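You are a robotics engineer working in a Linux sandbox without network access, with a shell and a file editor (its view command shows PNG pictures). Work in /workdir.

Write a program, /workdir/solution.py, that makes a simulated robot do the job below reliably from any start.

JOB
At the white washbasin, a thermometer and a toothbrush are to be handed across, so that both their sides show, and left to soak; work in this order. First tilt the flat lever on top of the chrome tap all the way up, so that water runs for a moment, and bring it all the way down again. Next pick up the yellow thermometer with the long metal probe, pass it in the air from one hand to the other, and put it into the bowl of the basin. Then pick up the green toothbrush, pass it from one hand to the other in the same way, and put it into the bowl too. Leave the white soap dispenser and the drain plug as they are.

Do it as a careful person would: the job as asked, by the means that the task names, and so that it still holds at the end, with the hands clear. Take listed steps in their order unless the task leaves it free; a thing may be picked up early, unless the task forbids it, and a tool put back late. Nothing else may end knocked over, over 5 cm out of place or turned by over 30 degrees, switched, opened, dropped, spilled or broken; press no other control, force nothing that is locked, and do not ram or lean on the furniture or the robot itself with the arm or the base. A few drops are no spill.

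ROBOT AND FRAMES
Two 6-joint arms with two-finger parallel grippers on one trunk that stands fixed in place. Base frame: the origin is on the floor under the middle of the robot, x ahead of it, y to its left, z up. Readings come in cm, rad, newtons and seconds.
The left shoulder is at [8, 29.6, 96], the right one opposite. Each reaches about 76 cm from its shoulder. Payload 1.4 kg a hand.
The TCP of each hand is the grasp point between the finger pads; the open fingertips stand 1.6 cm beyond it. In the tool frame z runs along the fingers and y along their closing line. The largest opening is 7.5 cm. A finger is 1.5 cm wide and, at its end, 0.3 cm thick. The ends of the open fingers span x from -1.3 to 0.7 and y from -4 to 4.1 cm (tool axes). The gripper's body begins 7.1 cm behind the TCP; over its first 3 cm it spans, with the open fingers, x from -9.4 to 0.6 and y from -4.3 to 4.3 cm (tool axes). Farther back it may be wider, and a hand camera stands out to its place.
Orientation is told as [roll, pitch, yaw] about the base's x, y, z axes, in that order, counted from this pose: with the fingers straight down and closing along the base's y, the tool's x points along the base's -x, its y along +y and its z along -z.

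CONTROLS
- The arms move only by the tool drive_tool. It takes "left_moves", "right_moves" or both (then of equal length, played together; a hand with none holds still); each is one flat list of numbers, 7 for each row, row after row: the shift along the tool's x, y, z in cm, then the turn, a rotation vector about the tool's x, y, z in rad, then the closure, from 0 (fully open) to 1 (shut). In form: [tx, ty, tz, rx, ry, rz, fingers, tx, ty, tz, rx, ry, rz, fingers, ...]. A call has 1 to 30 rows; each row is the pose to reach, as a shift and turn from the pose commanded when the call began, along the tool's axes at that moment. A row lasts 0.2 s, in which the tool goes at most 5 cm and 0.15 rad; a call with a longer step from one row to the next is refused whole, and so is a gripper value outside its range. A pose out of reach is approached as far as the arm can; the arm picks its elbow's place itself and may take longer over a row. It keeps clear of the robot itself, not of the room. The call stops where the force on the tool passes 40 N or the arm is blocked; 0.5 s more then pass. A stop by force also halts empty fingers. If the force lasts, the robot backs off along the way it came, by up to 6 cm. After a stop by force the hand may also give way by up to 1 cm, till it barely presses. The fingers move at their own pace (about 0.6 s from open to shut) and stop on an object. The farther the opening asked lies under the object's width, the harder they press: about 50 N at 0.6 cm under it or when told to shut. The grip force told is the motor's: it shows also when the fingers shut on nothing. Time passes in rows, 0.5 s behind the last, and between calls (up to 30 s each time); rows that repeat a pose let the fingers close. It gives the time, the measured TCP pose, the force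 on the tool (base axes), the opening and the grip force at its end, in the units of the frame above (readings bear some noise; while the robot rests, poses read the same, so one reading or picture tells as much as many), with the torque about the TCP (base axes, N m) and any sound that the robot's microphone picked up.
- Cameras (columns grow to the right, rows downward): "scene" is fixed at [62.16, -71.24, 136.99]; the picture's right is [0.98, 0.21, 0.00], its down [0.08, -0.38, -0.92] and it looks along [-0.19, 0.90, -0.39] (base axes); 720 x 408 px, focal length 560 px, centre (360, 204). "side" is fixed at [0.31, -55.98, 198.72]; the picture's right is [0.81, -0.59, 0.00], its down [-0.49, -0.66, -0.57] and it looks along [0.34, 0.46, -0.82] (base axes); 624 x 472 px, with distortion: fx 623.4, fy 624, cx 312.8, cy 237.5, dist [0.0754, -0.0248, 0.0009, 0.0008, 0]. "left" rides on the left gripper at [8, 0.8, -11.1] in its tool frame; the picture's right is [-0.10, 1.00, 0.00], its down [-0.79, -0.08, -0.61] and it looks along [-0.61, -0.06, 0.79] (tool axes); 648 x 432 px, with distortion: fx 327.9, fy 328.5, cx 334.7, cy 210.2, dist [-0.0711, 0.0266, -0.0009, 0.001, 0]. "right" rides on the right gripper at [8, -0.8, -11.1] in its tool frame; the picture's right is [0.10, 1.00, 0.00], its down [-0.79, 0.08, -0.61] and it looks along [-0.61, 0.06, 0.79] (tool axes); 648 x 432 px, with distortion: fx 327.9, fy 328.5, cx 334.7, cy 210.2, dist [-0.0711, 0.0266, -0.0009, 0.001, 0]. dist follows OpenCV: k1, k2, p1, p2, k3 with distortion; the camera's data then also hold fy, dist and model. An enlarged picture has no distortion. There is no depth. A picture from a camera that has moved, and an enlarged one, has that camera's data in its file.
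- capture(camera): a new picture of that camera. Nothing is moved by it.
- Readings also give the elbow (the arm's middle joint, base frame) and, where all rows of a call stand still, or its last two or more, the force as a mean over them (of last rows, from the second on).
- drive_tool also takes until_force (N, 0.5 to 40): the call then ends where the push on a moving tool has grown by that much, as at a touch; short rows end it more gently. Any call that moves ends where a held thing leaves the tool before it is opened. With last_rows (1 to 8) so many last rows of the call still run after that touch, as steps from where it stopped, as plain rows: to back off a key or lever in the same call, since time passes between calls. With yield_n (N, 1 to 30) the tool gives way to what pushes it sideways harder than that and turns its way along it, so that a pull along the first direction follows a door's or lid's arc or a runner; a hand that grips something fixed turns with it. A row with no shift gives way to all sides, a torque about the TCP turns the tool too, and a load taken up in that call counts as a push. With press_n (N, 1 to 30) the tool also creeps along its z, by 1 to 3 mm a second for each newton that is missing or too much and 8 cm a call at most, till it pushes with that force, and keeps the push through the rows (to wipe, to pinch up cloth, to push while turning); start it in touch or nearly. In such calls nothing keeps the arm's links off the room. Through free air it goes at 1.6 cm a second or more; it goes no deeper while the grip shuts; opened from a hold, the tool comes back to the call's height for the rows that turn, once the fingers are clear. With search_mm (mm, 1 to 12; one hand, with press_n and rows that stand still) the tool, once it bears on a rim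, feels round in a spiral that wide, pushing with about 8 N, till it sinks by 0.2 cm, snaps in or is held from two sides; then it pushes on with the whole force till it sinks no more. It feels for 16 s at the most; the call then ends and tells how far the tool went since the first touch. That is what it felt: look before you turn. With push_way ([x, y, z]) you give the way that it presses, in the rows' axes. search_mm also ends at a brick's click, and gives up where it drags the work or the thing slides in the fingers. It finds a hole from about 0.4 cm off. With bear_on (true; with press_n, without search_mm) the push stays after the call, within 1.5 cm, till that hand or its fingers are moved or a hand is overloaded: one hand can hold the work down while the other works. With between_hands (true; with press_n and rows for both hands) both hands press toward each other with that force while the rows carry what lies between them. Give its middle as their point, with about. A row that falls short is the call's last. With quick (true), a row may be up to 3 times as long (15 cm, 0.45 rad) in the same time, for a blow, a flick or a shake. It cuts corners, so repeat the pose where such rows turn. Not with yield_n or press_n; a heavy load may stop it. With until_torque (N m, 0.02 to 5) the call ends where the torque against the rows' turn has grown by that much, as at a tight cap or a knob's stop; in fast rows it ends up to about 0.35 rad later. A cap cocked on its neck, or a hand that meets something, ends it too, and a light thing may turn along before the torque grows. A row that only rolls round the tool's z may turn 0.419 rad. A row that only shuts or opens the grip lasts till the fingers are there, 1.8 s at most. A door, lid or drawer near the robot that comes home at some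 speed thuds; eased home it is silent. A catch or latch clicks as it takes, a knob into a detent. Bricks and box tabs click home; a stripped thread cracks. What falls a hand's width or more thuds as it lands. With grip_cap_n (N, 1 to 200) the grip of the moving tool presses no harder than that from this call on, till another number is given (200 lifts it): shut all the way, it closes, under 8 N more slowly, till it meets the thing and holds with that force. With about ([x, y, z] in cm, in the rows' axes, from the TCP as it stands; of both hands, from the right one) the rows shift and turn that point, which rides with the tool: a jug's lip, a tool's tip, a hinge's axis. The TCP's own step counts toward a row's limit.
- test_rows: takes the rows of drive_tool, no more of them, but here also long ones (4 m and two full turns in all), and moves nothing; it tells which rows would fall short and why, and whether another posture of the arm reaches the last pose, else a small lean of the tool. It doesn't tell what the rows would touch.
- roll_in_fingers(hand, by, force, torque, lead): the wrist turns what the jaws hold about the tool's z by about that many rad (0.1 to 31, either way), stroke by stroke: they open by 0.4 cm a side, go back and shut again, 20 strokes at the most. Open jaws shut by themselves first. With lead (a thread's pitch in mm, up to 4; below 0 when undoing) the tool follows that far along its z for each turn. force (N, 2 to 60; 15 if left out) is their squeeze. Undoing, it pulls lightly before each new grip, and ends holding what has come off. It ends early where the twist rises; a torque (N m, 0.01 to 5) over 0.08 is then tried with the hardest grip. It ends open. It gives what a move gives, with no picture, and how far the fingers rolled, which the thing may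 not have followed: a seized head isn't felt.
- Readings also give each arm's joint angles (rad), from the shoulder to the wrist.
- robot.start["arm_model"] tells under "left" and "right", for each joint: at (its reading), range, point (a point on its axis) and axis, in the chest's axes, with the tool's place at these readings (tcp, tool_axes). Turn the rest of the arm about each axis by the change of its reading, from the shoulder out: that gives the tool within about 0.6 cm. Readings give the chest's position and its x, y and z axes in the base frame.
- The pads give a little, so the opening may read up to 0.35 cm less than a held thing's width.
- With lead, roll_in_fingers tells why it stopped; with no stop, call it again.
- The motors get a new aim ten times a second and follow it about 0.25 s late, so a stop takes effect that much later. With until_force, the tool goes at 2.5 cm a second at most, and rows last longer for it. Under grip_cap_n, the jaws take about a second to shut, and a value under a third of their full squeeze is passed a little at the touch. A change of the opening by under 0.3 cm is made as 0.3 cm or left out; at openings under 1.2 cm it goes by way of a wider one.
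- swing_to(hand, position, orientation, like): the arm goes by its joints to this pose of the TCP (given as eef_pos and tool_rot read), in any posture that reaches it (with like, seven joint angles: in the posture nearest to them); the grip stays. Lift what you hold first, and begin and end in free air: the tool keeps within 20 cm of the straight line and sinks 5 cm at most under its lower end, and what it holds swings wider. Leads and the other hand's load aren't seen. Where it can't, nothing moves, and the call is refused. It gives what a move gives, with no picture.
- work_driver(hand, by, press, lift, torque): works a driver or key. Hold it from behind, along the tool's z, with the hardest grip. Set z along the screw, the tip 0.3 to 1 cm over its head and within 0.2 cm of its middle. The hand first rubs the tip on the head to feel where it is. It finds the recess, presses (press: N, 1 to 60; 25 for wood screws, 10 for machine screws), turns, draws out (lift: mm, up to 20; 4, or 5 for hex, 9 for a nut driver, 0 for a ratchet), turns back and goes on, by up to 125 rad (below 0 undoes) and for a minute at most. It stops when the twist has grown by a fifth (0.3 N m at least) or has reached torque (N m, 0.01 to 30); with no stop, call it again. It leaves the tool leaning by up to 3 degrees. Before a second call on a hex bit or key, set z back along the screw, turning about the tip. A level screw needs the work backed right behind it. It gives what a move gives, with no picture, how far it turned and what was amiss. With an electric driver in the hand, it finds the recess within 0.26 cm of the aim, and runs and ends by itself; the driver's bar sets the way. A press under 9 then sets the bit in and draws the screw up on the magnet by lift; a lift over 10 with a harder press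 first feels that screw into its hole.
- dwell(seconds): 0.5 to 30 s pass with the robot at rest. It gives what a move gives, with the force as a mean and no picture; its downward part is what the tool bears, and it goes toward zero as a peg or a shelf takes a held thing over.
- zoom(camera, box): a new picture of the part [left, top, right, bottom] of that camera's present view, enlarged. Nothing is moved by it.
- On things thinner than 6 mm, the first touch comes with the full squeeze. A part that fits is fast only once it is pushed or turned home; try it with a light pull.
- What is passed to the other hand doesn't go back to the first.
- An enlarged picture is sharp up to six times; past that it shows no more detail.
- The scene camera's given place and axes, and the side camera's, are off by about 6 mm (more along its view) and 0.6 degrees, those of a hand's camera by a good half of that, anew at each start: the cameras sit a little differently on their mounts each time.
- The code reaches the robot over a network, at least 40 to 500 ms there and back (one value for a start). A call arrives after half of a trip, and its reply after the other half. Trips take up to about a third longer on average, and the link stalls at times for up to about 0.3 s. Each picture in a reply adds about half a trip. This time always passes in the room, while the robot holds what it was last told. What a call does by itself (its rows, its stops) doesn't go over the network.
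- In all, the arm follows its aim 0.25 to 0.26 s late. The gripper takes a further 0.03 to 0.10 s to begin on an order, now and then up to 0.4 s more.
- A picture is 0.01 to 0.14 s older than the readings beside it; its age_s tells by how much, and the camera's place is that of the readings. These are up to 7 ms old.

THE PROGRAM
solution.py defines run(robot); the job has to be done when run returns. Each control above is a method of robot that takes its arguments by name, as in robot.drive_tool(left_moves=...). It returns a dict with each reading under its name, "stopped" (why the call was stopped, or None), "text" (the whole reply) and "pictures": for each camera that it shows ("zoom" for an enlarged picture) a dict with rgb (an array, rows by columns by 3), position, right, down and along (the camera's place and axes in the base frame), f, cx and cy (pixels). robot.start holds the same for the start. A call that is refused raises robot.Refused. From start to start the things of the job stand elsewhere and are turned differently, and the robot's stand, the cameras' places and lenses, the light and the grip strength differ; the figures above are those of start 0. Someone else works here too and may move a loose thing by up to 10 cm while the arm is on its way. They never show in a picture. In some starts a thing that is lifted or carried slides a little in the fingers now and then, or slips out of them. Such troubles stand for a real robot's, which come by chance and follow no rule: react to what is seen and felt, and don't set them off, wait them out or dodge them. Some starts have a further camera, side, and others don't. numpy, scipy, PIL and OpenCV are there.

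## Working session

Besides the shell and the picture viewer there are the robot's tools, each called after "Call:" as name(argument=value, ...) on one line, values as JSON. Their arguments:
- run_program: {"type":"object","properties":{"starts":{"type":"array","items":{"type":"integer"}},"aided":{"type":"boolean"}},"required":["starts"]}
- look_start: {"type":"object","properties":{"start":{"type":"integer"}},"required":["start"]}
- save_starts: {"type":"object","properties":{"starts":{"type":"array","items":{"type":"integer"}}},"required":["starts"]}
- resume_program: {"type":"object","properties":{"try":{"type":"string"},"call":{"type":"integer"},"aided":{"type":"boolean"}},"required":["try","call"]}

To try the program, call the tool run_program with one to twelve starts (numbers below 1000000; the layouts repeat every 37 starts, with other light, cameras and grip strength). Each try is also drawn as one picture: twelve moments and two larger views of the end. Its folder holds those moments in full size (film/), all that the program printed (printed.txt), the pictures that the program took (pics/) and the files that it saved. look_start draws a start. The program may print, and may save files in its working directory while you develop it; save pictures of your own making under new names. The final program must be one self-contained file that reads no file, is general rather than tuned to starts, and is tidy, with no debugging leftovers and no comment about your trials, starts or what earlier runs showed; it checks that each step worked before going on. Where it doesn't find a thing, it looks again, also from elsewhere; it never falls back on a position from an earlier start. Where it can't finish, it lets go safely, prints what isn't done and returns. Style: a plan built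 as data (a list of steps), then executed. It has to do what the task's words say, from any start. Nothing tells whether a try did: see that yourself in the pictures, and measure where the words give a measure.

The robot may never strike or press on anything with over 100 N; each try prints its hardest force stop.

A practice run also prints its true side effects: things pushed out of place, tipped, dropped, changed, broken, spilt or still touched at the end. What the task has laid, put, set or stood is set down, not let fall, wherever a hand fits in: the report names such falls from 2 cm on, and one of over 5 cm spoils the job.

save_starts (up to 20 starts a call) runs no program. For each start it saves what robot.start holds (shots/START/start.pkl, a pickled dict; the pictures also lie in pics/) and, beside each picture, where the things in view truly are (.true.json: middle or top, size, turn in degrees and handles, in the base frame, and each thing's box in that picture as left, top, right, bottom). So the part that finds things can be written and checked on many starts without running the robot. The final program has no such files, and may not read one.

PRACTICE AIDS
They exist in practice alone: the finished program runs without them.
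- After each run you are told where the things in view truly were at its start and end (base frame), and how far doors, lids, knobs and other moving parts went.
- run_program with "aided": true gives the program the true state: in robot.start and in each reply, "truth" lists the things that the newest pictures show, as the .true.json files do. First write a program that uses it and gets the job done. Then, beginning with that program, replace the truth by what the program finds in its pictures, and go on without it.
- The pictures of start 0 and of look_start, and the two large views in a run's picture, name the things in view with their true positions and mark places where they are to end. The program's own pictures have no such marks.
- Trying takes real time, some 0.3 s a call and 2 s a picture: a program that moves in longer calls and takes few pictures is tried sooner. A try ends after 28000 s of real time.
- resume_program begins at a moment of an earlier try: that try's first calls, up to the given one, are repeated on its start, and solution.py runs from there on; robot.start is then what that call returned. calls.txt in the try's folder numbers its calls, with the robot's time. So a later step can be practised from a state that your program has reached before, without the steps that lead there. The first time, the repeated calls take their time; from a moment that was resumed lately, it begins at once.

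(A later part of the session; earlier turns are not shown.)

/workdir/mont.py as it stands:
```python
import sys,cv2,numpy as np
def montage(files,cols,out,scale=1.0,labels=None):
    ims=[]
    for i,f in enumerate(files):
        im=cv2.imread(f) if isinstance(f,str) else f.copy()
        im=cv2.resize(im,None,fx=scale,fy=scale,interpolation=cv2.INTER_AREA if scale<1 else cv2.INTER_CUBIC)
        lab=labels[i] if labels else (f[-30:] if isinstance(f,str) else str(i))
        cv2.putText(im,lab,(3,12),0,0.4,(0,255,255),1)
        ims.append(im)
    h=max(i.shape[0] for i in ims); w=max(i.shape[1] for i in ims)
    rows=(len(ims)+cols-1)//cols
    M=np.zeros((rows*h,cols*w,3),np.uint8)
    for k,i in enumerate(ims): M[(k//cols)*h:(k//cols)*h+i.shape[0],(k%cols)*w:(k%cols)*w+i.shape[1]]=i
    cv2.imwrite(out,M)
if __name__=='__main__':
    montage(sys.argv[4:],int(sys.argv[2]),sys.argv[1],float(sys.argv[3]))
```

```bash
cd /workdir && ls && wc -l src/*.py && cat build.sh devtail.py dev.py
```

```text
__pycache__
ba.pkl
base.py
build.sh
dev.py
devtail.py
e1.py
e2.py
e3.py
fits.pkl
gm.py
grid.py
lib.py
mont.py
o.txt
pics
runs
shots
solution.py
src
start0
summ.py
t1.py
t10.py
t11.py
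t12.py
t13.py
t14.py
t15.py
t16.py
t17.py
t18.py
t19.py
t2.py
t20.py
t21.py
t3.py
t4.py
t5.py
t6.py
t7.py
t8.py
t9.py
v
views.pkl
x1.py
x2.py
  101 src/a_geom.py
   41 src/b_world.py
   87 src/c_arm.py
  140 src/d_view.py
  137 src/e_locate.py
  246 src/f_hand.py
  121 src/g_things.py
   52 src/h_tap.py
  925 total
#!/bin/sh
# build.sh [extra files]: the program, with development tails if given
cd /workdir; cat src/[a-y]_*.py "$@" > solution.py; python3 -m py_compile solution.py


# ======== development only
import pickle, time
np.set_printoptions(precision=2, suppress=True, linewidth=200)
LOG = []; TRUTH = {}; _call = Cell.call; _look = Hand.look; OUT = open('dbg.txt', 'w')
def dbg(*a): print(*a, file=OUT, flush=True)
def call(self, control, **arguments):
    reply = _call(self, control, **arguments)
    for t in reply.get('truth') or []: TRUTH[t['name']] = t
    self.now = reply.get('time', getattr(self, 'now', 0)); self.calls = getattr(self, 'calls', 0) + 1
    LOG.append((control, arguments, {k: v for k, v in reply.items() if k != 'pictures'}, self.bearings.state.copy(), self.bearings.spread.copy() if control != 'drive_tool' else None))
    extra = [l[:160] for l in reply['text'].split('\n') if l and not l.startswith(('left_', 'right_', 'chest', 'time:', 'truth')) and 'joints allow' not in l]
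    if extra and control not in ('capture', 'zoom'): dbg('   !', self.calls, reply.get('stopped'), extra)
    return reply
def look(self, *a, **k):
    before = self.tool(); v = _look(self, *a, **k); d = untwist(inv(before) @ self.tool())
    dbg('look', self.cell.calls, self.name, ''.join(str(LANDMARKS.index(m)) for m, _, _ in v.pairs), round(v.merit), 'at', self.tool()[:3, 3], 'step', d[:3], d[3:] / DEG)
    VIEWS.append(dict(call=self.cell.calls, hand=self.name, camera=v.camera, tool=self.tool(), width=self.width, mount=self.errors()[3], truth=dict(TRUTH)))
    return v
VIEWS = []; Cell.call = call; Hand.look = look
def save(): pickle.dump((LOG, VIEWS), open('dev.pkl', 'wb'))
def bforce(h): return h.force @ h.errors()[0][:3, :3]
import glob,pickle,os,json,time
import numpy as np
np.set_printoptions(precision=2,suppress=True,linewidth=200)
for _f in sorted(glob.glob('/workdir/src/[a-y]_*.py')): exec(compile(open(_f).read(),_f,'exec'))
import lib
from lib import gam
from mont import montage
def picdict(png):
    p=json.load(open(png[:-4]+'.json')); p['rgb']=cv2.imread(png)[:,:,::-1].copy(); return p
def toolpose(r,h): return pose(r[h+'_eef_pos'],lib.rpy2R(r[h+'_tool_rot']))
def truebasin(s):
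    F=lib.tapframe(s); return pose(F.o,F.R)
def show(view,g=.75): return gam(view.rgb[:,:,::-1].copy(),g)
def poly(im,P,col=(0,255,0),closed=False): cv2.polylines(im,[np.round(np.clip(P,-4000,4000)*8).astype(np.int32)],closed,col,1,cv2.LINE_AA,3)
def dot(im,p,col=(0,0,255),r=2): cv2.circle(im,tuple(int(x) for x in np.round(np.clip(p,-4000,4000)*8)),int(r*8),col,1,cv2.LINE_AA,3)
def devviews(run):
    LOG,V=pickle.load(open(run+'/dev.pkl','rb')); out=[]; fs=sorted(f for f in glob.glob(run+'/pics/*.png') if not os.path.basename(f).startswith('000'))
    caps=[i+1 for i,l in enumerate(LOG) if l[0] in('capture','zoom')]
    for d in V:
        f=fs[caps.index(d['call'])]; v=View(picdict(f)); v.camera=d['camera']; v.hide_hulls(gripper_hulls(d['width']),d['mount'],7); v.d=d; v.png=f; out.append(v)
    return out
```

```bash
cd /workdir && cat src/a_geom.py src/b_world.py src/c_arm.py
```

```text
"""Run the tap for a moment, then hand the thermometer and the toothbrush across and lay them in the bowl.

Lengths are in cm. Poses are 4 x 4 matrices. The work is planned in the basin's frame: its origin is on the
floor under the tap, its x points at the wall, its y to the left and its z up. The hand cameras find that frame,
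and the true pose of each hand in it, from the overflow, the plug, the rim and the tile joints.
"""
import functools
import itertools

import cv2
import numpy as np
from scipy import ndimage
from scipy.optimize import least_squares
from scipy.spatial.transform import Rotation

X, Y, Z = np.eye(3)
DEG = np.pi / 180


# ---------------------------------------------------------------- geometry

def unit(v):
    v = np.asarray(v, float)
    return v / np.linalg.norm(v)


def rot(vector):
    return cv2.Rodrigues(np.asarray(vector, float))[0]


def rotvec(matrix):
    return Rotation.from_matrix(matrix).as_rotvec()


def pose(place=(0, 0, 0), axes=np.eye(3)):
    out = np.eye(4)
    out[:3, :3], out[:3, 3] = axes, place
    return out


def twist(six):
    """The pose that is shifted by the first three numbers and turned by the last three."""
    return pose(six[:3], rot(six[3:]))


def untwist(frame):
    return np.r_[frame[:3, 3], rotvec(frame[:3, :3])]


def inv(frame):
    return pose(-frame[:3, 3] @ frame[:3, :3], frame[:3, :3].T)


def carry(frame, points):
    return np.asarray(points, float) @ frame[:3, :3].T + frame[:3, 3]


def shifted(frame, by):
    return pose(frame[:3, 3] + by, frame[:3, :3])


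def axes_from(z, x):
    """Axes with this z, and with their x as near to the given one as can be."""
    z = unit(z)
    x = unit(np.asarray(x, float) - z * (z @ np.asarray(x, float)))
    return np.c_[x, np.cross(z, x), z]


def between(a, b, share):
    turn = rotvec(a[:3, :3].T @ b[:3, :3])
    return pose(a[:3, 3] + share * (b[:3, 3] - a[:3, 3]), a[:3, :3] @ rot(share * turn))


def apart(a, b):
    """Distance and angle between two poses."""
    return np.linalg.norm(a[:3, 3] - b[:3, 3]), np.linalg.norm(rotvec(a[:3, :3].T @ b[:3, :3]))


def box_distance(points, low, high):
    out = np.maximum(np.subtract(low, points), points - high)
    return np.linalg.norm(np.maximum(out, 0), axis=-1) + np.minimum(out.max(-1), 0)


def post_distance(points, x, y, radius, top):
    out = np.stack([np.hypot(points[..., 0] - x, points[..., 1] - y) - radius, points[..., 2] - top], -1)
    return np.linalg.norm(np.maximum(out, 0), axis=-1) + np.minimum(out.max(-1), 0)


def rod(start, end, radius, count):
    """Balls (x, y, z, radius) along a line."""
    return np.c_[np.linspace(start, end, count), np.full(count, radius)]


def carry_balls(frame, balls):
    return np.c_[carry(frame, balls[:, :3]), balls[:, 3]]


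def ball_gap(a, b):
    return (np.linalg.norm(a[:, None, :3] - b[None, :, :3], axis=-1) - a[:, None, 3] - b[None, :, 3]).min()


# ---------------------------------------------------------------- the washbasin's shape, in its own frame

BASIN_AHEAD = [68.0, 1.0, 45 * DEG]  # where the robot first looks for the tap: its x, y and turn in the base frame
DECK = 85.7
WALL = 5.83
RIM_LOW, RIM_HIGH = np.array([-38.5, -30.1]), np.array([WALL, 29.4])
BOWL_MIDDLE, BOWL_HALF, BOWL_DEPTH = np.array([-19.8, -0.3]), np.array([14.6, 24.0]), 10.0
PLUG, PLUG_RADIUS = np.array([-17.66, -2.0, 77.7]), 3.25
LEVER_PIVOT, LEVER_TIP, LEVER_TRAVEL = np.array([1.3, 0.0, 100.0]), np.array([-8.3, 0.0, 101.0]), 28 * DEG
SPOUT = ([-13.3, -1.7, 95.0], [0, 1.7, 97.0])
LEVER = ([-8.4, -1.3, 100.6], [0, 1.3, 101.4])
CABINET = ([-4.8, -32, 122.7], [20, 31.2, 220])
FLUSH_PLATE = ([3.8, 45, 94], [20, 72, 113])
TOWEL = ([-45, -80, 0], [20, -31, 115])
DISPENSER_ZONE = ([-5, -30, 80], [20, -13, 105.5])


def bowl_radius(points):
    """0 in the middle of the bowl, 1 on its edge."""
    return ((np.abs(points[..., :2] - BOWL_MIDDLE) / BOWL_HALF) ** 4).sum(-1) ** 0.25


def surface_height(points):
    return DECK - BOWL_DEPTH * (1 - np.minimum(bowl_radius(points), 1) ** 3.5)


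def basin_distance(points):
    height = surface_height(points)
    slope = np.hypot(surface_height(points + 0.3 * X) - height, surface_height(points + 0.3 * Y) - height) / 0.3
    above = (points[..., 2] - height) / np.hypot(1, slope)
    return np.maximum(above, box_distance(points, [*RIM_LOW, 0], [*RIM_HIGH, DECK]))


def room_distance(points, lever=True):
    """Distance to all that is fixed, but for the basin itself."""
    boxes = [SPOUT, CABINET, FLUSH_PLATE, TOWEL, DISPENSER_ZONE] + [LEVER] * lever
    return np.min([WALL - points[..., 0], post_distance(points, 0, 0, 2.35, 101.6),
                   post_distance(points, 0, 0, 2.8, DECK + 0.7), post_distance(points, *PLUG[:2], PLUG_RADIUS, PLUG[2] + 0.7),
                   *(box_distance(points, *box) for box in boxes)], axis=0)


# ---------------------------------------------------------------- the arm's shape and kinematics

FINGER_TIP = 1.6
FULL_OPENING = 7.5
FINGER_PROFILE = np.array([  # along the tool's z: z, the back edge's x, thickness
    [1.6, -0.65, 0.3], [0.4, -1.8, 0.5], [-1.0, -3.2, 0.8], [-2.5, -4.7, 1.25], [-4.0, -6.4, 1.85],
    [-5.0, -8.5, 2.3], [-5.8, -9.4, 2.7], [-7.2, -9.4, 2.7]])
FINGER_EDGE = 0.65


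def finger_points(opening, sign):
    points = [(x, sign * (opening / 2 + y), z) for z, back, thick in FINGER_PROFILE for y in (0, thick)
              for x in np.linspace(back, FINGER_EDGE, 2 + int(-back / 2.5))]
    return np.array(points)


def gripper_hulls(opening):
    body = np.array(list(itertools.product((-9.4, FINGER_EDGE), (-4.5, 4.5), (-7, -9))))
    return [finger_points(opening, 1), finger_points(opening, -1), body]


@functools.lru_cache(maxsize=64)
def gripper_balls(opening, side):
    """The hand in its tool frame; the camera sits off the middle, towards the hand's own side."""
    fingers = np.r_[finger_points(opening, 1), finger_points(opening, -1)]
    plate = [(x, y, -8.1, 1.0) for x in np.linspace(-8.4, -0.4, 4) for y in np.linspace(-3.3, 3.3, 4)]
    return np.r_[np.c_[fingers, np.zeros(len(fingers))], plate, rod([-4.4, 0, -11], [-4.4, 0, -18], 3.0, 4),
                 rod([0, 0, -12], [7, 0.8 * side, -12], 0.8, 4), [[8.6, 0.8 * side, -12.1, 1.9]]]


class Chain:
    """The six joints of one arm, in the base frame."""
    USED = [0, 1, 3, 4, 5, 6]

    def __init__(self, model, chest):
        self.home = np.array(model["at"])[self.USED]
        self.low, self.high = np.array(model["range"])[self.USED].T
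        self.points = carry(chest, np.array(model["point"])[self.USED])
        self.axes = np.array([chest[:3, :3] @ unit(model["axis"][i]) for i in self.USED])
        self.tool = chest @ pose(model["tcp"], axes_from(model["tool_axes"][2], model["tool_axes"][0]))
        shoulder, elbow, wrist = self.points[1:4]
        outward = unit(np.cross(wrist - elbow, self.axes[2]))
        outward *= np.sign(outward @ (elbow - shoulder))
        hub = carry(self.tool, [-4.4, 0, -16.6])
        self.link_balls = [(1, rod(shoulder, elbow, 4.0, 5)), (2, rod(elbow + 5 * outward, wrist, 4.3, 7)),
                           (3, rod(hub + 6.0 * unit(self.points[4] - hub), hub + 6.6 * unit(self.points[4] - hub), 4.2, 2))]

    def links(self, q):
        frames, frame = [], np.eye(4)
        for point, axis, angle in zip(self.points, self.axes, q - self.home):
            turn = rot(axis * angle)
            frame = frame @ pose(point - turn @ point, turn)
            frames.append(frame)
        return frames

    def forward(self, q):
        return self.links(q)[-1] @ self.tool

    def jacobian(self, q):
        """The tool's pose, and its shift and turn (base axes) for each joint's radian."""
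        frames = np.array(self.links(q))
        tool = frames[-1] @ self.tool
        axes = np.einsum("nij,nj->ni", frames[:, :3, :3], self.axes)
        points = np.einsum("nij,nj->ni", frames[:, :3, :3], self.points) + frames[:, :3, 3]
        return tool, np.r_[np.cross(axes, tool[:3, 3] - points).T, axes.T]

    def inverse(self, goal, seed, offsets, margin=0.07):
        """Joint readings near the seed that reach the goal when the joints stand off by the offsets, or None."""
        q, weight = np.array(seed, float), np.array([1, 1, 1, 20, 20, 20])
        for _ in range(40):
            tool, jacobian = self.jacobian(q + offsets)
            miss = weight * np.r_[goal[:3, 3] - tool[:3, 3], cv2.Rodrigues(goal[:3, :3] @ tool[:3, :3].T)[0].ravel()]
            if np.linalg.norm(miss) < 0.01:
                return q
            jacobian = weight[:, None] * jacobian
            step = np.linalg.solve(jacobian.T @ jacobian + 0.5 * np.eye(6), jacobian.T @ miss)
            new = np.clip(q + step * min(1, 0.5 / np.abs(step).max()), self.low + margin, self.high - margin)
            if np.abs(new - q).max() < 1e-4:
                break
            q = new
        return None

    def balls(self, q):
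        frames = self.links(q)
        return np.concatenate([carry_balls(frames[i], balls) for i, balls in self.link_balls])
```

```bash
cd /workdir && cat src/d_view.py src/e_locate.py
```

```text
# ---------------------------------------------------------------- pictures

class View:
    """A hand camera's picture without its distortion. Its `camera` is the pose that points are given against."""

    def __init__(self, picture):
        self.focal = np.array([picture["f"], picture.get("fy", picture["f"])])
        self.centre = np.array([picture["cx"], picture["cy"]])
        matrix = np.r_[np.c_[np.diag(self.focal), self.centre], [Z]]
        self.rgb = cv2.undistort(np.ascontiguousarray(picture["rgb"], np.uint8), matrix, np.array(picture.get("dist", np.zeros(5))))
        self.light = np.log(self.rgb.mean(2, dtype=np.float32) + 8)
        self.camera = pose(picture["position"], axes_from(picture["along"], picture["right"]))
        self.hidden = np.zeros(self.light.shape, bool)

    def pixels(self, points, camera=None):
        local = carry(inv(self.camera if camera is None else camera), points)
        return self.centre + self.focal * local[..., :2] / np.maximum(local[..., 2:], 0.5)

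    def rays(self, pixels):
        """Unit vectors in the camera's own axes."""
        flat = (np.asarray(pixels, float) - self.centre) / self.focal
        rays = np.concatenate([flat, np.ones_like(flat[..., :1])], -1)
        return rays / np.linalg.norm(rays, axis=-1, keepdims=True)

    def on_level(self, pixels, height):
        rays = self.rays(pixels) @ self.camera[:3, :3].T
        return self.camera[:3, 3] + rays * (height - self.camera[2, 3]) / np.minimum(rays[..., 2:], -0.02)

    def shows(self, pixels, border=3):
        size = np.array(self.light.shape[::-1])
        inside = ((pixels >= border) & (pixels < size - border)).all(-1)
        return inside & (sample(self.hidden, pixels, 0) == 0)

    def hide_hulls(self, hulls, camera, margin):
        mask = np.zeros(self.light.shape, np.uint8)
        for points in hulls:
            cv2.fillConvexPoly(mask, cv2.convexHull(np.clip(self.pixels(points, camera), -4000, 4000).round().astype(np.int32)), 1)
        self.hidden |= cv2.dilate(mask, cv2.getStructuringElement(cv2.MORPH_ELLIPSE, (2 * margin + 1,) * 2)) > 0


def sample(image, pixels, order=1):
    pixels = np.asarray(pixels, float)
    return ndimage.map_coordinates(image, [pixels[..., 1], pixels[..., 0]], order=order, mode="nearest")


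def blur(image, sigma):
    return cv2.GaussianBlur(image, (0, 0), sigma)


def dark_lines(view):
    """Thin, straight, dark lines on a plain ground: the pixels along each, in their order."""
    smooth = blur(view.light, 1.6)
    xx, yy, xy = (cv2.Sobel(smooth, cv2.CV_32F, *order) / 4 for order in ((2, 0), (0, 2), (1, 1)))
    curve = (xx + yy) / 2 + np.hypot((xx - yy) / 2, xy)
    rows, columns = np.nonzero((curve > 0.006) & ~view.hidden)
    points = np.c_[columns, rows].astype(float)
    angle = np.arctan2(2 * xy[rows, columns], (xx - yy)[rows, columns]) / 2
    normals = np.c_[np.cos(angle), np.sin(angle)]
    before, middle, after = (sample(curve, points + k * normals) for k in (-1, 0, 1))
    sides = np.array([sample(smooth, points + k * normals) for k in (-9, -6, 6, 9)])
    depth = sides.min(0) - smooth[rows, columns]
    keep = (middle >= before) & (middle > after) & (depth > 0.04) & (np.ptp(sides, axis=0) < np.maximum(0.16, depth))
    points += normals * ((before - after) / (2 * (before - 2 * middle + after) - 1e-9))[:, None]
    points, normals, lines = points[keep], normals[keep], []

    def members(point, normal, width):
        """Indices of the points that lie in unbroken runs along a line."""
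        on = np.flatnonzero((np.abs((points - point) @ normal) < width) & (np.abs(normals @ normal) > 0.95))
        along = points[on] @ [normal[1], -normal[0]]
        runs = np.r_[0, np.cumsum(np.diff(np.sort(along)) > 6)][:len(on)]
        return on[np.argsort(along)][np.bincount(runs)[runs] >= 9]

    while len(points) > 25 and len(lines) < 14:
        on = max((members(points[i], normals[i], 2.0) for i in range(0, len(points), 1 + len(points) // 100)), key=len)
        if len(on) < 15:
            break
        used = on
        for width in (4.0, 3.0, 2.0, 1.5):
            if len(on) >= 15:
                *way, x, y = cv2.fitLine(points[on].astype(np.float32), cv2.DIST_HUBER, 0, 0.01, 0.01).ravel()
                on = members([x, y], np.array([-way[1], way[0]]), width)
        if len(on) >= 25:
            lines.append([x, y] + np.outer((points[on] - [x, y]) @ way, way))
        points, normals = (np.delete(each, np.r_[used, on], axis=0) for each in (points, normals))
    return lines


def edge_field(view):
    """For each pixel, how plainly it lies on an edge, times the cosine and sine of twice that edge's angle."""
    sharp = blur(view.light, 1.0) - blur(view.light, 4.0)
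    slope = (cv2.Sobel(sharp, cv2.CV_32F, 1, 0) + 1j * cv2.Sobel(sharp, cv2.CV_32F, 0, 1)) / 8
    floor = max(0.006, 2 * np.median(np.abs(slope[~view.hidden])))
    return np.where(view.hidden, 0, slope ** 2 / (np.abs(slope) ** 2 + floor ** 2))


def match_outline(field, pixels, ways):
    """For each shift of an outline (pixels from its middle, and its direction at each), how well edges follow it."""
    half = int(np.abs(pixels).max()) + 2
    kernel = np.zeros((2 * half + 1,) * 2, complex)
    turn = (ways[:, 1] - 1j * ways[:, 0]) ** 2
    low = np.floor(pixels).astype(int)
    for corner in itertools.product((0, 1), repeat=2):
        weight = np.prod(1 - np.abs(pixels - low - corner), axis=1)
        np.add.at(kernel, tuple((low + corner + half).T[::-1]), weight * turn)
    kernel /= np.abs(turn).sum()
    return sum(cv2.filter2D(part(field).astype(np.float32), -1, part(kernel).astype(np.float32), borderType=cv2.BORDER_CONSTANT)
               for part in (np.real, np.imag))


def peaks(score, count, least):
    """The highest peaks of a map: (pixel, height) for each."""
    rows, columns = np.nonzero(((score == cv2.dilate(score, np.ones((9, 9)))) & (score > least))[1:-1, 1:-1])
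    found = []
    for row, column in sorted(zip(rows + 1, columns + 1), key=lambda at: -score[at])[:count]:
        lines = score[row, column - 1:column + 2], score[row - 1:row + 2, column]
        offset = [(a - c) / (2 * (a - 2 * b + c) - 1e-9) for a, b, c in lines]
        found.append((np.add([column, row], offset), score[row, column]))
    return found


def fingertips(view, expected, inner):
    """The pixels of both fingertips, sought near where they are expected; None unless both stand clear."""
    smooth, tips = blur(view.light, 0.8), []
    for tip, within in zip(expected, inner):
        left, top = np.round(tip).astype(int) - 26
        patch = smooth[max(top, 0):top + 70, max(left, 0):left + 53]
        if patch.shape != (70, 53):
            return None
        dark, pale = np.median(sample(smooth, within)), np.median(patch[:8])
        labels = ndimage.label(patch < np.log((np.exp(dark) + np.exp(pale)) / 2))[0]
        rows, columns = np.nonzero(labels == np.bincount(labels[-1], minlength=2)[1:].argmax() + 1)
        if pale - dark < 0.35 or len(rows) < 100 or rows.min() < 4:
            return None
        apex = rows < rows.min() + 4
        if np.ptp(columns[apex]) > 14 or (rows < rows.min() + 20).sum() > 400:
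            return None
        tips.append([left + columns[apex].mean(), top + rows.min()])
    return np.array(tips)


# ---------------------------------------------------------------- a camera's pose from the basin's landmarks

class Rings:
    """A round landmark: circles (radius, height) on one axis. The first hides those below it."""

    def __init__(self, place, axis, circles, least, sureness):
        self.frame, self.circles, self.least, self.sureness = pose(place, axes_from(axis, Y)), circles, least, sureness
        self.place = self.frame[:3, 3]

    def outline(self, view, camera):
        eye, angles = carry(inv(self.frame), camera[:3, 3]), np.linspace(0, 2 * np.pi, 73)
        pixels, ways = [], []
        for radius, height in self.circles:
            ring = np.c_[radius * np.cos(angles), radius * np.sin(angles), np.full(73, height)]
            crossing = ring + (eye - ring) * -height / (eye[2] - height)
            shown = (height >= 0) | (np.linalg.norm(crossing[1:], axis=1) > self.circles[0][0])
            curve = view.pixels(carry(self.frame, ring), camera)
            steps = np.diff(curve, axis=0)
            pixels.append((curve[1:] - steps / 2)[shown])
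            ways.append((steps / (np.linalg.norm(steps, axis=1, keepdims=True) + 1e-9) ** 0.5)[shown])
        return np.concatenate(pixels) - view.pixels(self.place, camera), np.concatenate(ways)

    def find(self, view, camera, scales):
        """Where this landmark may be in the picture."""
        local = carry(inv(camera), self.place)
        if local[2] < max(8, 0.5 * np.linalg.norm(local)):
            return []
        pixels, ways = self.outline(view, camera)
        return peaks(np.max([match_outline(view.edges, scale * pixels, ways) for scale in scales], axis=0), 4, self.least)

    def merit(self, view, camera, seen):
        return 4 + 25 * (seen[1] - self.least)

    def miss(self, view, camera, seen):
        return view.pixels(self.place, camera) - seen[0]

    def noise(self, view, camera, seen):
        return np.full(2, np.hypot(0.7, view.focal[0] * self.sureness / np.linalg.norm(self.place - camera[:3, 3])))


class Seam:
    """A straight dark line on the wall."""

    def __init__(self, start, end, sureness):
        self.ends, self.sureness = np.array([start, end], float), sureness

    def find(self, view, camera, scales):
        """An upright joint doesn't show at a grazing angle."""
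        towards = unit((self.ends[0] - camera[:3, 3]) * [1, 1, 0])
        return [] if self.ends[0, 1] == self.ends[1, 1] and towards[0] < 0.38 else view.lines

    def merit(self, view, camera, seen):
        """Pixels of the line that lie along this seam speak for it, those beyond its ends against it."""
        start, end = carry(inv(camera), self.ends)
        rays = view.rays(seen)
        across = np.cross(rays, unit(np.cross(start, end)))
        shares = across @ start / (across @ (start - end))
        within = (np.abs(shares - 0.5) < 0.53) & (np.sum(rays * (start + np.outer(shares, end - start)), axis=1) > 0)
        return 3.5 * np.log(max(within.sum(), 1) / 12) - 0.08 * np.sum(~within)

    def miss(self, view, camera, seen):
        return view.focal[0] * view.rays(seen[[0, -1]]) @ unit(np.cross(*carry(inv(camera), self.ends)))

    def noise(self, view, camera, seen):
        way = unit(self.ends[1] - self.ends[0])
        distance = np.linalg.norm(np.cross(self.ends[0] - camera[:3, 3], way))
        slant = np.linalg.norm(np.cross(view.rays(seen[[0, -1]]) @ camera[:3, :3].T, way), axis=1)
        return np.hypot(0.8, view.focal[0] * self.sureness * slant / distance)


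LANDMARKS = [
    Rings(PLUG, Z, [(PLUG_RADIUS, 0), (1.9, 0.7), (2.9, -1.95)], 0.36, 0.1),
    Rings([-6.28, -0.04, 82.27], [-0.8, 0, 0.6], [(1.5, 0)], 0.62, 0.08),
    Seam([WALL, -90, 91.11], [WALL, 90, 91.11], 0.05),
    Seam([WALL - 0.3, -29, 86.29], [WALL - 0.3, 29, 86.29], 0.18),
    Seam([WALL, -30.83, 60], [WALL, -30.83, 123], 0.08),
    Seam([WALL, 28.91, 60], [WALL, 28.91, 123], 0.06),
    Seam([WALL, -90, 120.48], [WALL, 90, 120.48], 0.15),
    Seam([WALL, -31, 124.95], [WALL, 31, 124.95], 0.35),
]


def slopes(function, count, step=1e-4):
    """A function's value at zero and its derivatives there."""
    value = function(np.zeros(count))
    return value, np.transpose([(function(step * e) - value) / step for e in np.eye(count)])


def pair_misses(view, camera, pairs):
    return np.concatenate([mark.miss(view, camera, seen) / noise for mark, seen, noise in pairs])


def pair_up(view, guess, spread, sightings):
    """The likeliest pairing of landmarks and sightings, for a guess of the camera's pose and its covariance.

    Gives the camera's twist from the guess, that twist's covariance, the pairs and how much speaks for them.
    """
    stiffness = np.linalg.inv(spread)

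    def misses(six, pairs):
        return pair_misses(view, guess @ twist(six), pairs)

    def settle(six, pairs):
        for _ in range(5):
            miss, slope = slopes(lambda nudge: misses(six + nudge, pairs), 6)
            information = stiffness + slope.T @ slope
            step = np.linalg.solve(information, slope.T @ miss + stiffness @ six)
            six = six - step
            if step @ information @ step < 1:
                break
        covariance = np.linalg.inv(information)
        cost = np.sum(misses(six, pairs) ** 2) + six @ stiffness @ six + np.linalg.slogdet(information @ spread)[1]
        merit = sum(mark.merit(view, guess @ twist(six), seen) + 3 - np.log(noise).sum() for mark, seen, noise in pairs)
        return six, covariance, pairs, merit - cost / 2

    beam = [(np.zeros(6), spread, [], 0.0)]
    for mark, options in zip(LANDMARKS, sightings):
        for six, covariance, pairs, _ in list(beam):
            camera, nudged = guess @ twist(six), [guess @ twist(six + 1e-4 * e) for e in np.eye(6)]
            for seen in options:
                miss, noise = mark.miss(view, camera, seen), mark.noise(view, camera, seen)
                if np.abs(miss).max() < 260 and not any(seen is other for _, other, _ in pairs):
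                    slope = np.transpose([mark.miss(view, near, seen) - miss for near in nudged]) / 1e-4
                    if miss @ np.linalg.solve(slope @ covariance @ slope.T + np.diag(noise ** 2), miss) < 20:
                        beam.append(settle(six, pairs + [(mark, seen, noise)]))
        beam = sorted(beam, key=lambda entry: -entry[3])[:6]
    return beam[0]


def match_landmarks(view, guess, spread):
    view.lines, view.edges, camera = dark_lines(view), edge_field(view), guess
    for scales in ((0.8, 0.89, 1, 1.12, 1.25), (0.96, 1, 1.04)):
        best = pair_up(view, guess, spread, [mark.find(view, camera, scales) for mark in LANDMARKS])
        camera = guess @ twist(best[0])
    return best
```

```bash
cd /workdir && cat src/f_hand.py
```

```text
# ---------------------------------------------------------------- the two hands

class Stuck(Exception):
    """A step can't be finished."""


class Bearings:
    """A Kalman filter for where the basin stands and how far each arm's readings are off.

    Its state: the basin's x, y and turn; then for each hand six joint offsets, a twist of the tool and a shift of the camera.
    """
    BASIN_SPREAD = [7, 7, 9 * DEG]
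    HAND_SPREAD = np.r_[np.array([0.5, 1.3, 1.3, 2.1, 1.3, 2.0]) * DEG, [0.25] * 3, [1.2 * DEG] * 3, [0.27] * 3]

    def __init__(self):
        self.state = np.r_[BASIN_AHEAD, np.zeros(30)]
        self.spread = np.diag(np.r_[self.BASIN_SPREAD, self.HAND_SPREAD, self.HAND_SPREAD] ** 2)
        self.found = False

    @staticmethod
    def basin(state):
        return pose([*state[:2], 0], rot(state[2] * Z))

    def learn(self, misses, gate=np.inf):
        """Take in a measurement, given as its misses (in standard deviations) for a state. Refuse it if it is too unlikely."""
        state = self.state
        for _ in range(3):
            miss, slope = slopes(lambda nudge: misses(state + nudge), len(state))
            miss = miss + slope @ (self.state - state)
            scatter = slope @ self.spread @ slope.T + np.eye(len(miss))
            gain = np.linalg.solve(scatter, slope @ self.spread).T
            state = self.state - gain @ miss
        if miss @ np.linalg.solve(scatter, miss) > gate:
            return False
        self.state, self.spread = state, self.spread - gain @ scatter @ gain.T
        return True

    def loosen(self, first, by):
        """Let a hand's tool twist be less sure, as after a change of posture by so many radians."""
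        part = np.arange(first + 6, first + 12)
        self.spread[part, part] += by * np.repeat([0.2, 0.35 * DEG], 3) ** 2


class Hand:
    """One arm with its gripper and camera. Poses are the true ones, in the basin's frame."""
    FRICTION = np.array([3.5, 10.5, 6.5, 7.5, 5.0, 4.5]) / 1000  # rad by which each joint trails its command
    STIFFNESS = np.array([8000, 8000, 8000, 1000, 1000, 1000])  # N cm for each rad
    APEX = np.array([[0.55, -0.22, 1.52], [0.55, 0.22, 1.52]])

    def __init__(self, cell, name):
        start = cell.robot.start
        self.cell, self.name, self.bearings = cell, name, cell.bearings
        self.side, self.first = (1, 3) if name == "left" else (-1, 18)
        self.chain = Chain(start["arm_model"][name], pose(start["chest position"], np.transpose(start["chest axes"])))
        self.read(start)
        self.aim, self.q_seen, self.lead, self.opening, self.load = self.q, self.q, np.zeros(6), FULL_OPENING, None
        self.mount = inv(self.chain.forward(self.q)) @ View(start["pictures"][name]).camera
        tcp = self.chain.forward(self.q)[:3, 3]
        self.bearings.learn(lambda state: (carry(self.bearings.basin(state), self.tool(state=state)[:3, 3]) - tcp) / 0.8)

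    def read(self, reply):
        self.q = np.array(reply[self.name + "_joint angles"])[Chain.USED]
        self.width, self.squeeze = reply[self.name + "_grip_width"], reply[self.name + "_grip_force"]
        self.force = np.array(reply[self.name + "_contact_force"])

    def errors(self, state=None):
        """The basin's pose, the joint offsets, the tool's twist and the camera's mount."""
        state = self.bearings.state if state is None else state
        own = state[self.first:self.first + 15]
        return self.bearings.basin(state), own[:6], twist(own[6:12]), shifted(self.mount, own[12:])

    def tool(self, q=None, state=None):
        basin, offsets, bend, _ = self.errors(state)
        return inv(basin) @ self.chain.forward((self.q if q is None else q) + offsets) @ bend

    def camera(self, state=None):
        return self.tool(state=state) @ self.errors(state)[3]

    def solve(self, goal, seed=None):
        basin, offsets, bend, _ = self.errors()
        seeds = [self.q, self.chain.home, self.chain.home + [0, 0.3, 0, -1.2, -0.5, 0]] if seed is None else [seed]
        return next((q for q in (self.chain.inverse(basin @ goal @ inv(bend), each, offsets) for each in seeds) if q is not None), None)

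    def balls(self, q=None, opening=None):
        """The arm, the gripper and what it holds."""
        q = self.q if q is None else q
        basin, offsets, _, _ = self.errors()
        hand = gripper_balls(self.opening if opening is None else opening, self.side)
        hand = hand if self.load is None else np.r_[hand, self.load.balls(self.load.grip)]
        return np.r_[carry_balls(self.tool(q), hand), carry_balls(inv(basin), self.chain.balls(q + offsets))]

    # ------------------------------------------------------------ moving

    def strain(self, q, force):
        """How far the joints' commands must lie beyond these readings for the tool to push with a force."""
        return (self.errors()[0][:3, :3] @ force) @ self.chain.jacobian(q)[1][:3] / self.STIFFNESS

    def drive(self, path, opening=None, push=None, rest=1):
        """Run through joint readings, a row for each. Gives why the robot stopped early, or None.

        With a push (N), the tool ends up pressing that hard on what it meets. Without, what the command is off by stays.
        """
        self.opening = self.opening if opening is None else opening
        closure = float(np.clip(1 - self.opening / FULL_OPENING, 0, 1))
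        extra, last, aims = self.aim - self.q - self.lead, self.q, []
        path = list(path)
        for index in itertools.count():
            q = path[min(index, len(path) - 1)]
            self.lead = np.clip(self.lead + 3 * (q - last), -self.FRICTION, self.FRICTION)
            lacking = np.zeros(6) if push is None else self.strain(q, push) - extra
            size = apart(self.chain.forward(q), self.chain.forward(q + lacking))
            share = 1 / max(1, size[0] / 1.0, size[1] / 0.025)
            extra, last = extra + share * lacking, q
            aims.append(q + self.lead + extra)
            if index >= len(path) - 1 and share == 1:
                break
        aims += aims[-1:] * rest
        for first in range(0, len(aims), 30):
            origin, part = inv(self.chain.forward(self.aim)), aims[first:first + 30]
            rows = [float(number) for aim in part for number in (*untwist(origin @ self.chain.forward(aim)), closure)]
            reply = self.cell.call("drive_tool", **{self.name + "_moves": rows})
            self.aim = part[-1]
            if reply["stopped"] or "out of reach" in reply["text"]:
                self.aim, self.lead = self.q, np.zeros(6)
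                return reply["stopped"] or "out of reach"
        return None

    def rows(self, start, end, step):
        """Joint readings on a straight line between two, so close that each makes a row."""
        for count in itertools.count(max(1, int(np.abs(end - start).max() / 0.12))):
            path = np.linspace(start, end, count + 1)
            poses = [self.chain.forward(q) for q in path]
            if (np.array([apart(a, b) for a, b in zip(poses, poses[1:])]).max(0) < [step, 0.1]).all():
                return list(path[1:])

    def slide(self, goal, step=1.5, **options):
        """Go straight to a pose close by."""
        start, path = self.tool(), [self.q]
        distance, angle = apart(start, goal)
        count = 1 + int(max(distance / step, angle / 0.09))
        for share in np.linspace(0, 1, count + 1)[1:]:
            q = self.solve(between(start, goal, share), path[-1])
            if q is not None:
                path += self.rows(path[-1], q, 3.0)
            elif share == 1:
                return "out of reach"
        return self.drive(path[1:], **options)

    def settle(self, goal, within=0.2, tries=3, **options):
        """Slide to a pose, and again while the joints' friction leaves the tool off it."""
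        for _ in range(tries):
            stopped = self.slide(goal, **options)
            distance, angle = apart(self.tool(), goal)
            if stopped or (distance < within and angle < 0.1 * within):
                return stopped
        return None

    def set_opening(self, opening, **options):
        return self.drive([self.q], opening, rest=3, **options)

    def route(self, end, margin):
        """Joint readings to pass through on a free way to the end, or None."""
        others = self.cell.obstacles(self)
        needed = np.minimum(margin, np.minimum(*(self.cell.room(self.balls(q), others) for q in (self.q, end))) - 0.25)

        def free(start, stop):
            count = 2 + int(np.abs(stop - start).max() / 0.035)
            return all((self.cell.room(self.balls(q), others) > needed).all() for q in np.linspace(start, stop, count)[1:])

        if free(self.q, end):
            return [end]
        backs = [[-6, 0, 3], [0, 0, 5], [-12, 0, 6], [-14, 8 * self.side, 0], [-20, 14 * self.side, 8]]
        leaves, arrives = ([via for via in (self.solve(shifted(self.tool(q), back), q) for back in backs)
                            if via is not None and free(q, via)] for q in (self.q, end))
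        chance = np.random.default_rng(0)
        middles = np.clip((self.q + end) / 2 + chance.normal(0, 0.35, (60, 6)), self.chain.low + 0.1, self.chain.high - 0.1)
        ways = [[via] for via in leaves + arrives] + [[a, b] for a in leaves for b in arrives] + [[via] for via in middles]
        for way in sorted(ways, key=lambda vias: np.linalg.norm(np.diff([self.q, *vias, end], axis=0), axis=1).sum()):
            if all(free(a, b) for a, b in zip([self.q, *way], [*way, end])):
                return way + [end]
        return None

    def travel(self, goal, opening=None, margin=2.0, step=3.0):
        """Go to a pose, clear of the room and the other arm. Tells whether the hand got there."""
        end = self.solve(goal)
        way = None if end is None else self.route(end, margin)
        if way is None:
            return False
        path = [q for a, b in zip([self.q, *way], way) for q in self.rows(a, b, step)]
        slowed = [path[-1] + share * (([self.q] + path)[-2] - path[-1]) for share in (0.45, 0.15, 0)]
        return self.drive(path[:-1] + slowed, opening, push=np.zeros(3)) is None

    # ------------------------------------------------------------ looking

    def look(self):
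        """Take a picture, and learn from it where the camera sits on the hand and where the hand is."""
        view = View(self.cell.call("capture", camera=self.name)["pictures"][self.name])
        if self.load is None:
            self.find_fingers(view)
        view.hide_hulls(gripper_hulls(self.width), self.errors()[3], 7)
        self.bearings.loosen(self.first, 0.2 + np.linalg.norm(self.q - self.q_seen))
        self.q_seen, guess = self.q, self.camera()
        _, slope = slopes(lambda nudge: untwist(inv(guess) @ self.camera(self.bearings.state + nudge)), len(self.bearings.state))
        _, _, pairs, view.merit = match_landmarks(view, guess, slope @ self.bearings.spread @ slope.T)
        if len(pairs) >= (2 if self.bearings.found else 4) and view.merit > (8 if self.bearings.found else 25):
            self.bearings.learn(lambda state: pair_misses(view, self.camera(state), pairs))
            self.bearings.found = True
        view.pairs, view.camera = pairs, self.camera()
        return view

    def find_fingers(self, view):
        apexes = self.APEX + np.outer([-1, 1], Y) * self.width / 2
        mount = self.errors()[3]
        tips = fingertips(view, view.pixels(apexes, mount), [view.pixels(apex - np.outer([3, 3.5, 4], Z), mount) for apex in apexes])
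        if tips is not None:
            self.bearings.learn(lambda state: (view.pixels(apexes, self.errors(state)[3]) - tips).ravel() / 1.5, gate=14)


class Cell:
    """The robot at the basin, and what it knows of the things there."""

    def __init__(self, robot):
        self.robot, self.bearings, self.things = robot, Bearings(), []
        self.left, self.right = Hand(self, "left"), Hand(self, "right")

    def call(self, control, **arguments):
        reply = getattr(self.robot, control)(**arguments)
        if "left_joint angles" in reply:
            self.left.read(reply)
            self.right.read(reply)
        return reply

    def other(self, hand):
        return self.right if hand is self.left else self.left

    def obstacles(self, hand):
        lying = [thing.balls(thing.pose) for thing in self.things if thing.pose is not None and thing.holder is None]
        return np.concatenate([self.other(hand).balls(), *lying])

    @staticmethod
    def room(balls, others):
        """How far the balls keep from the room, from the basin and from other balls."""
        points, radii = balls[:, :3], balls[:, 3]
        return np.array([(room_distance(points) - radii).min(), (basin_distance(points) - radii).min(), ball_gap(balls, others)])
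```

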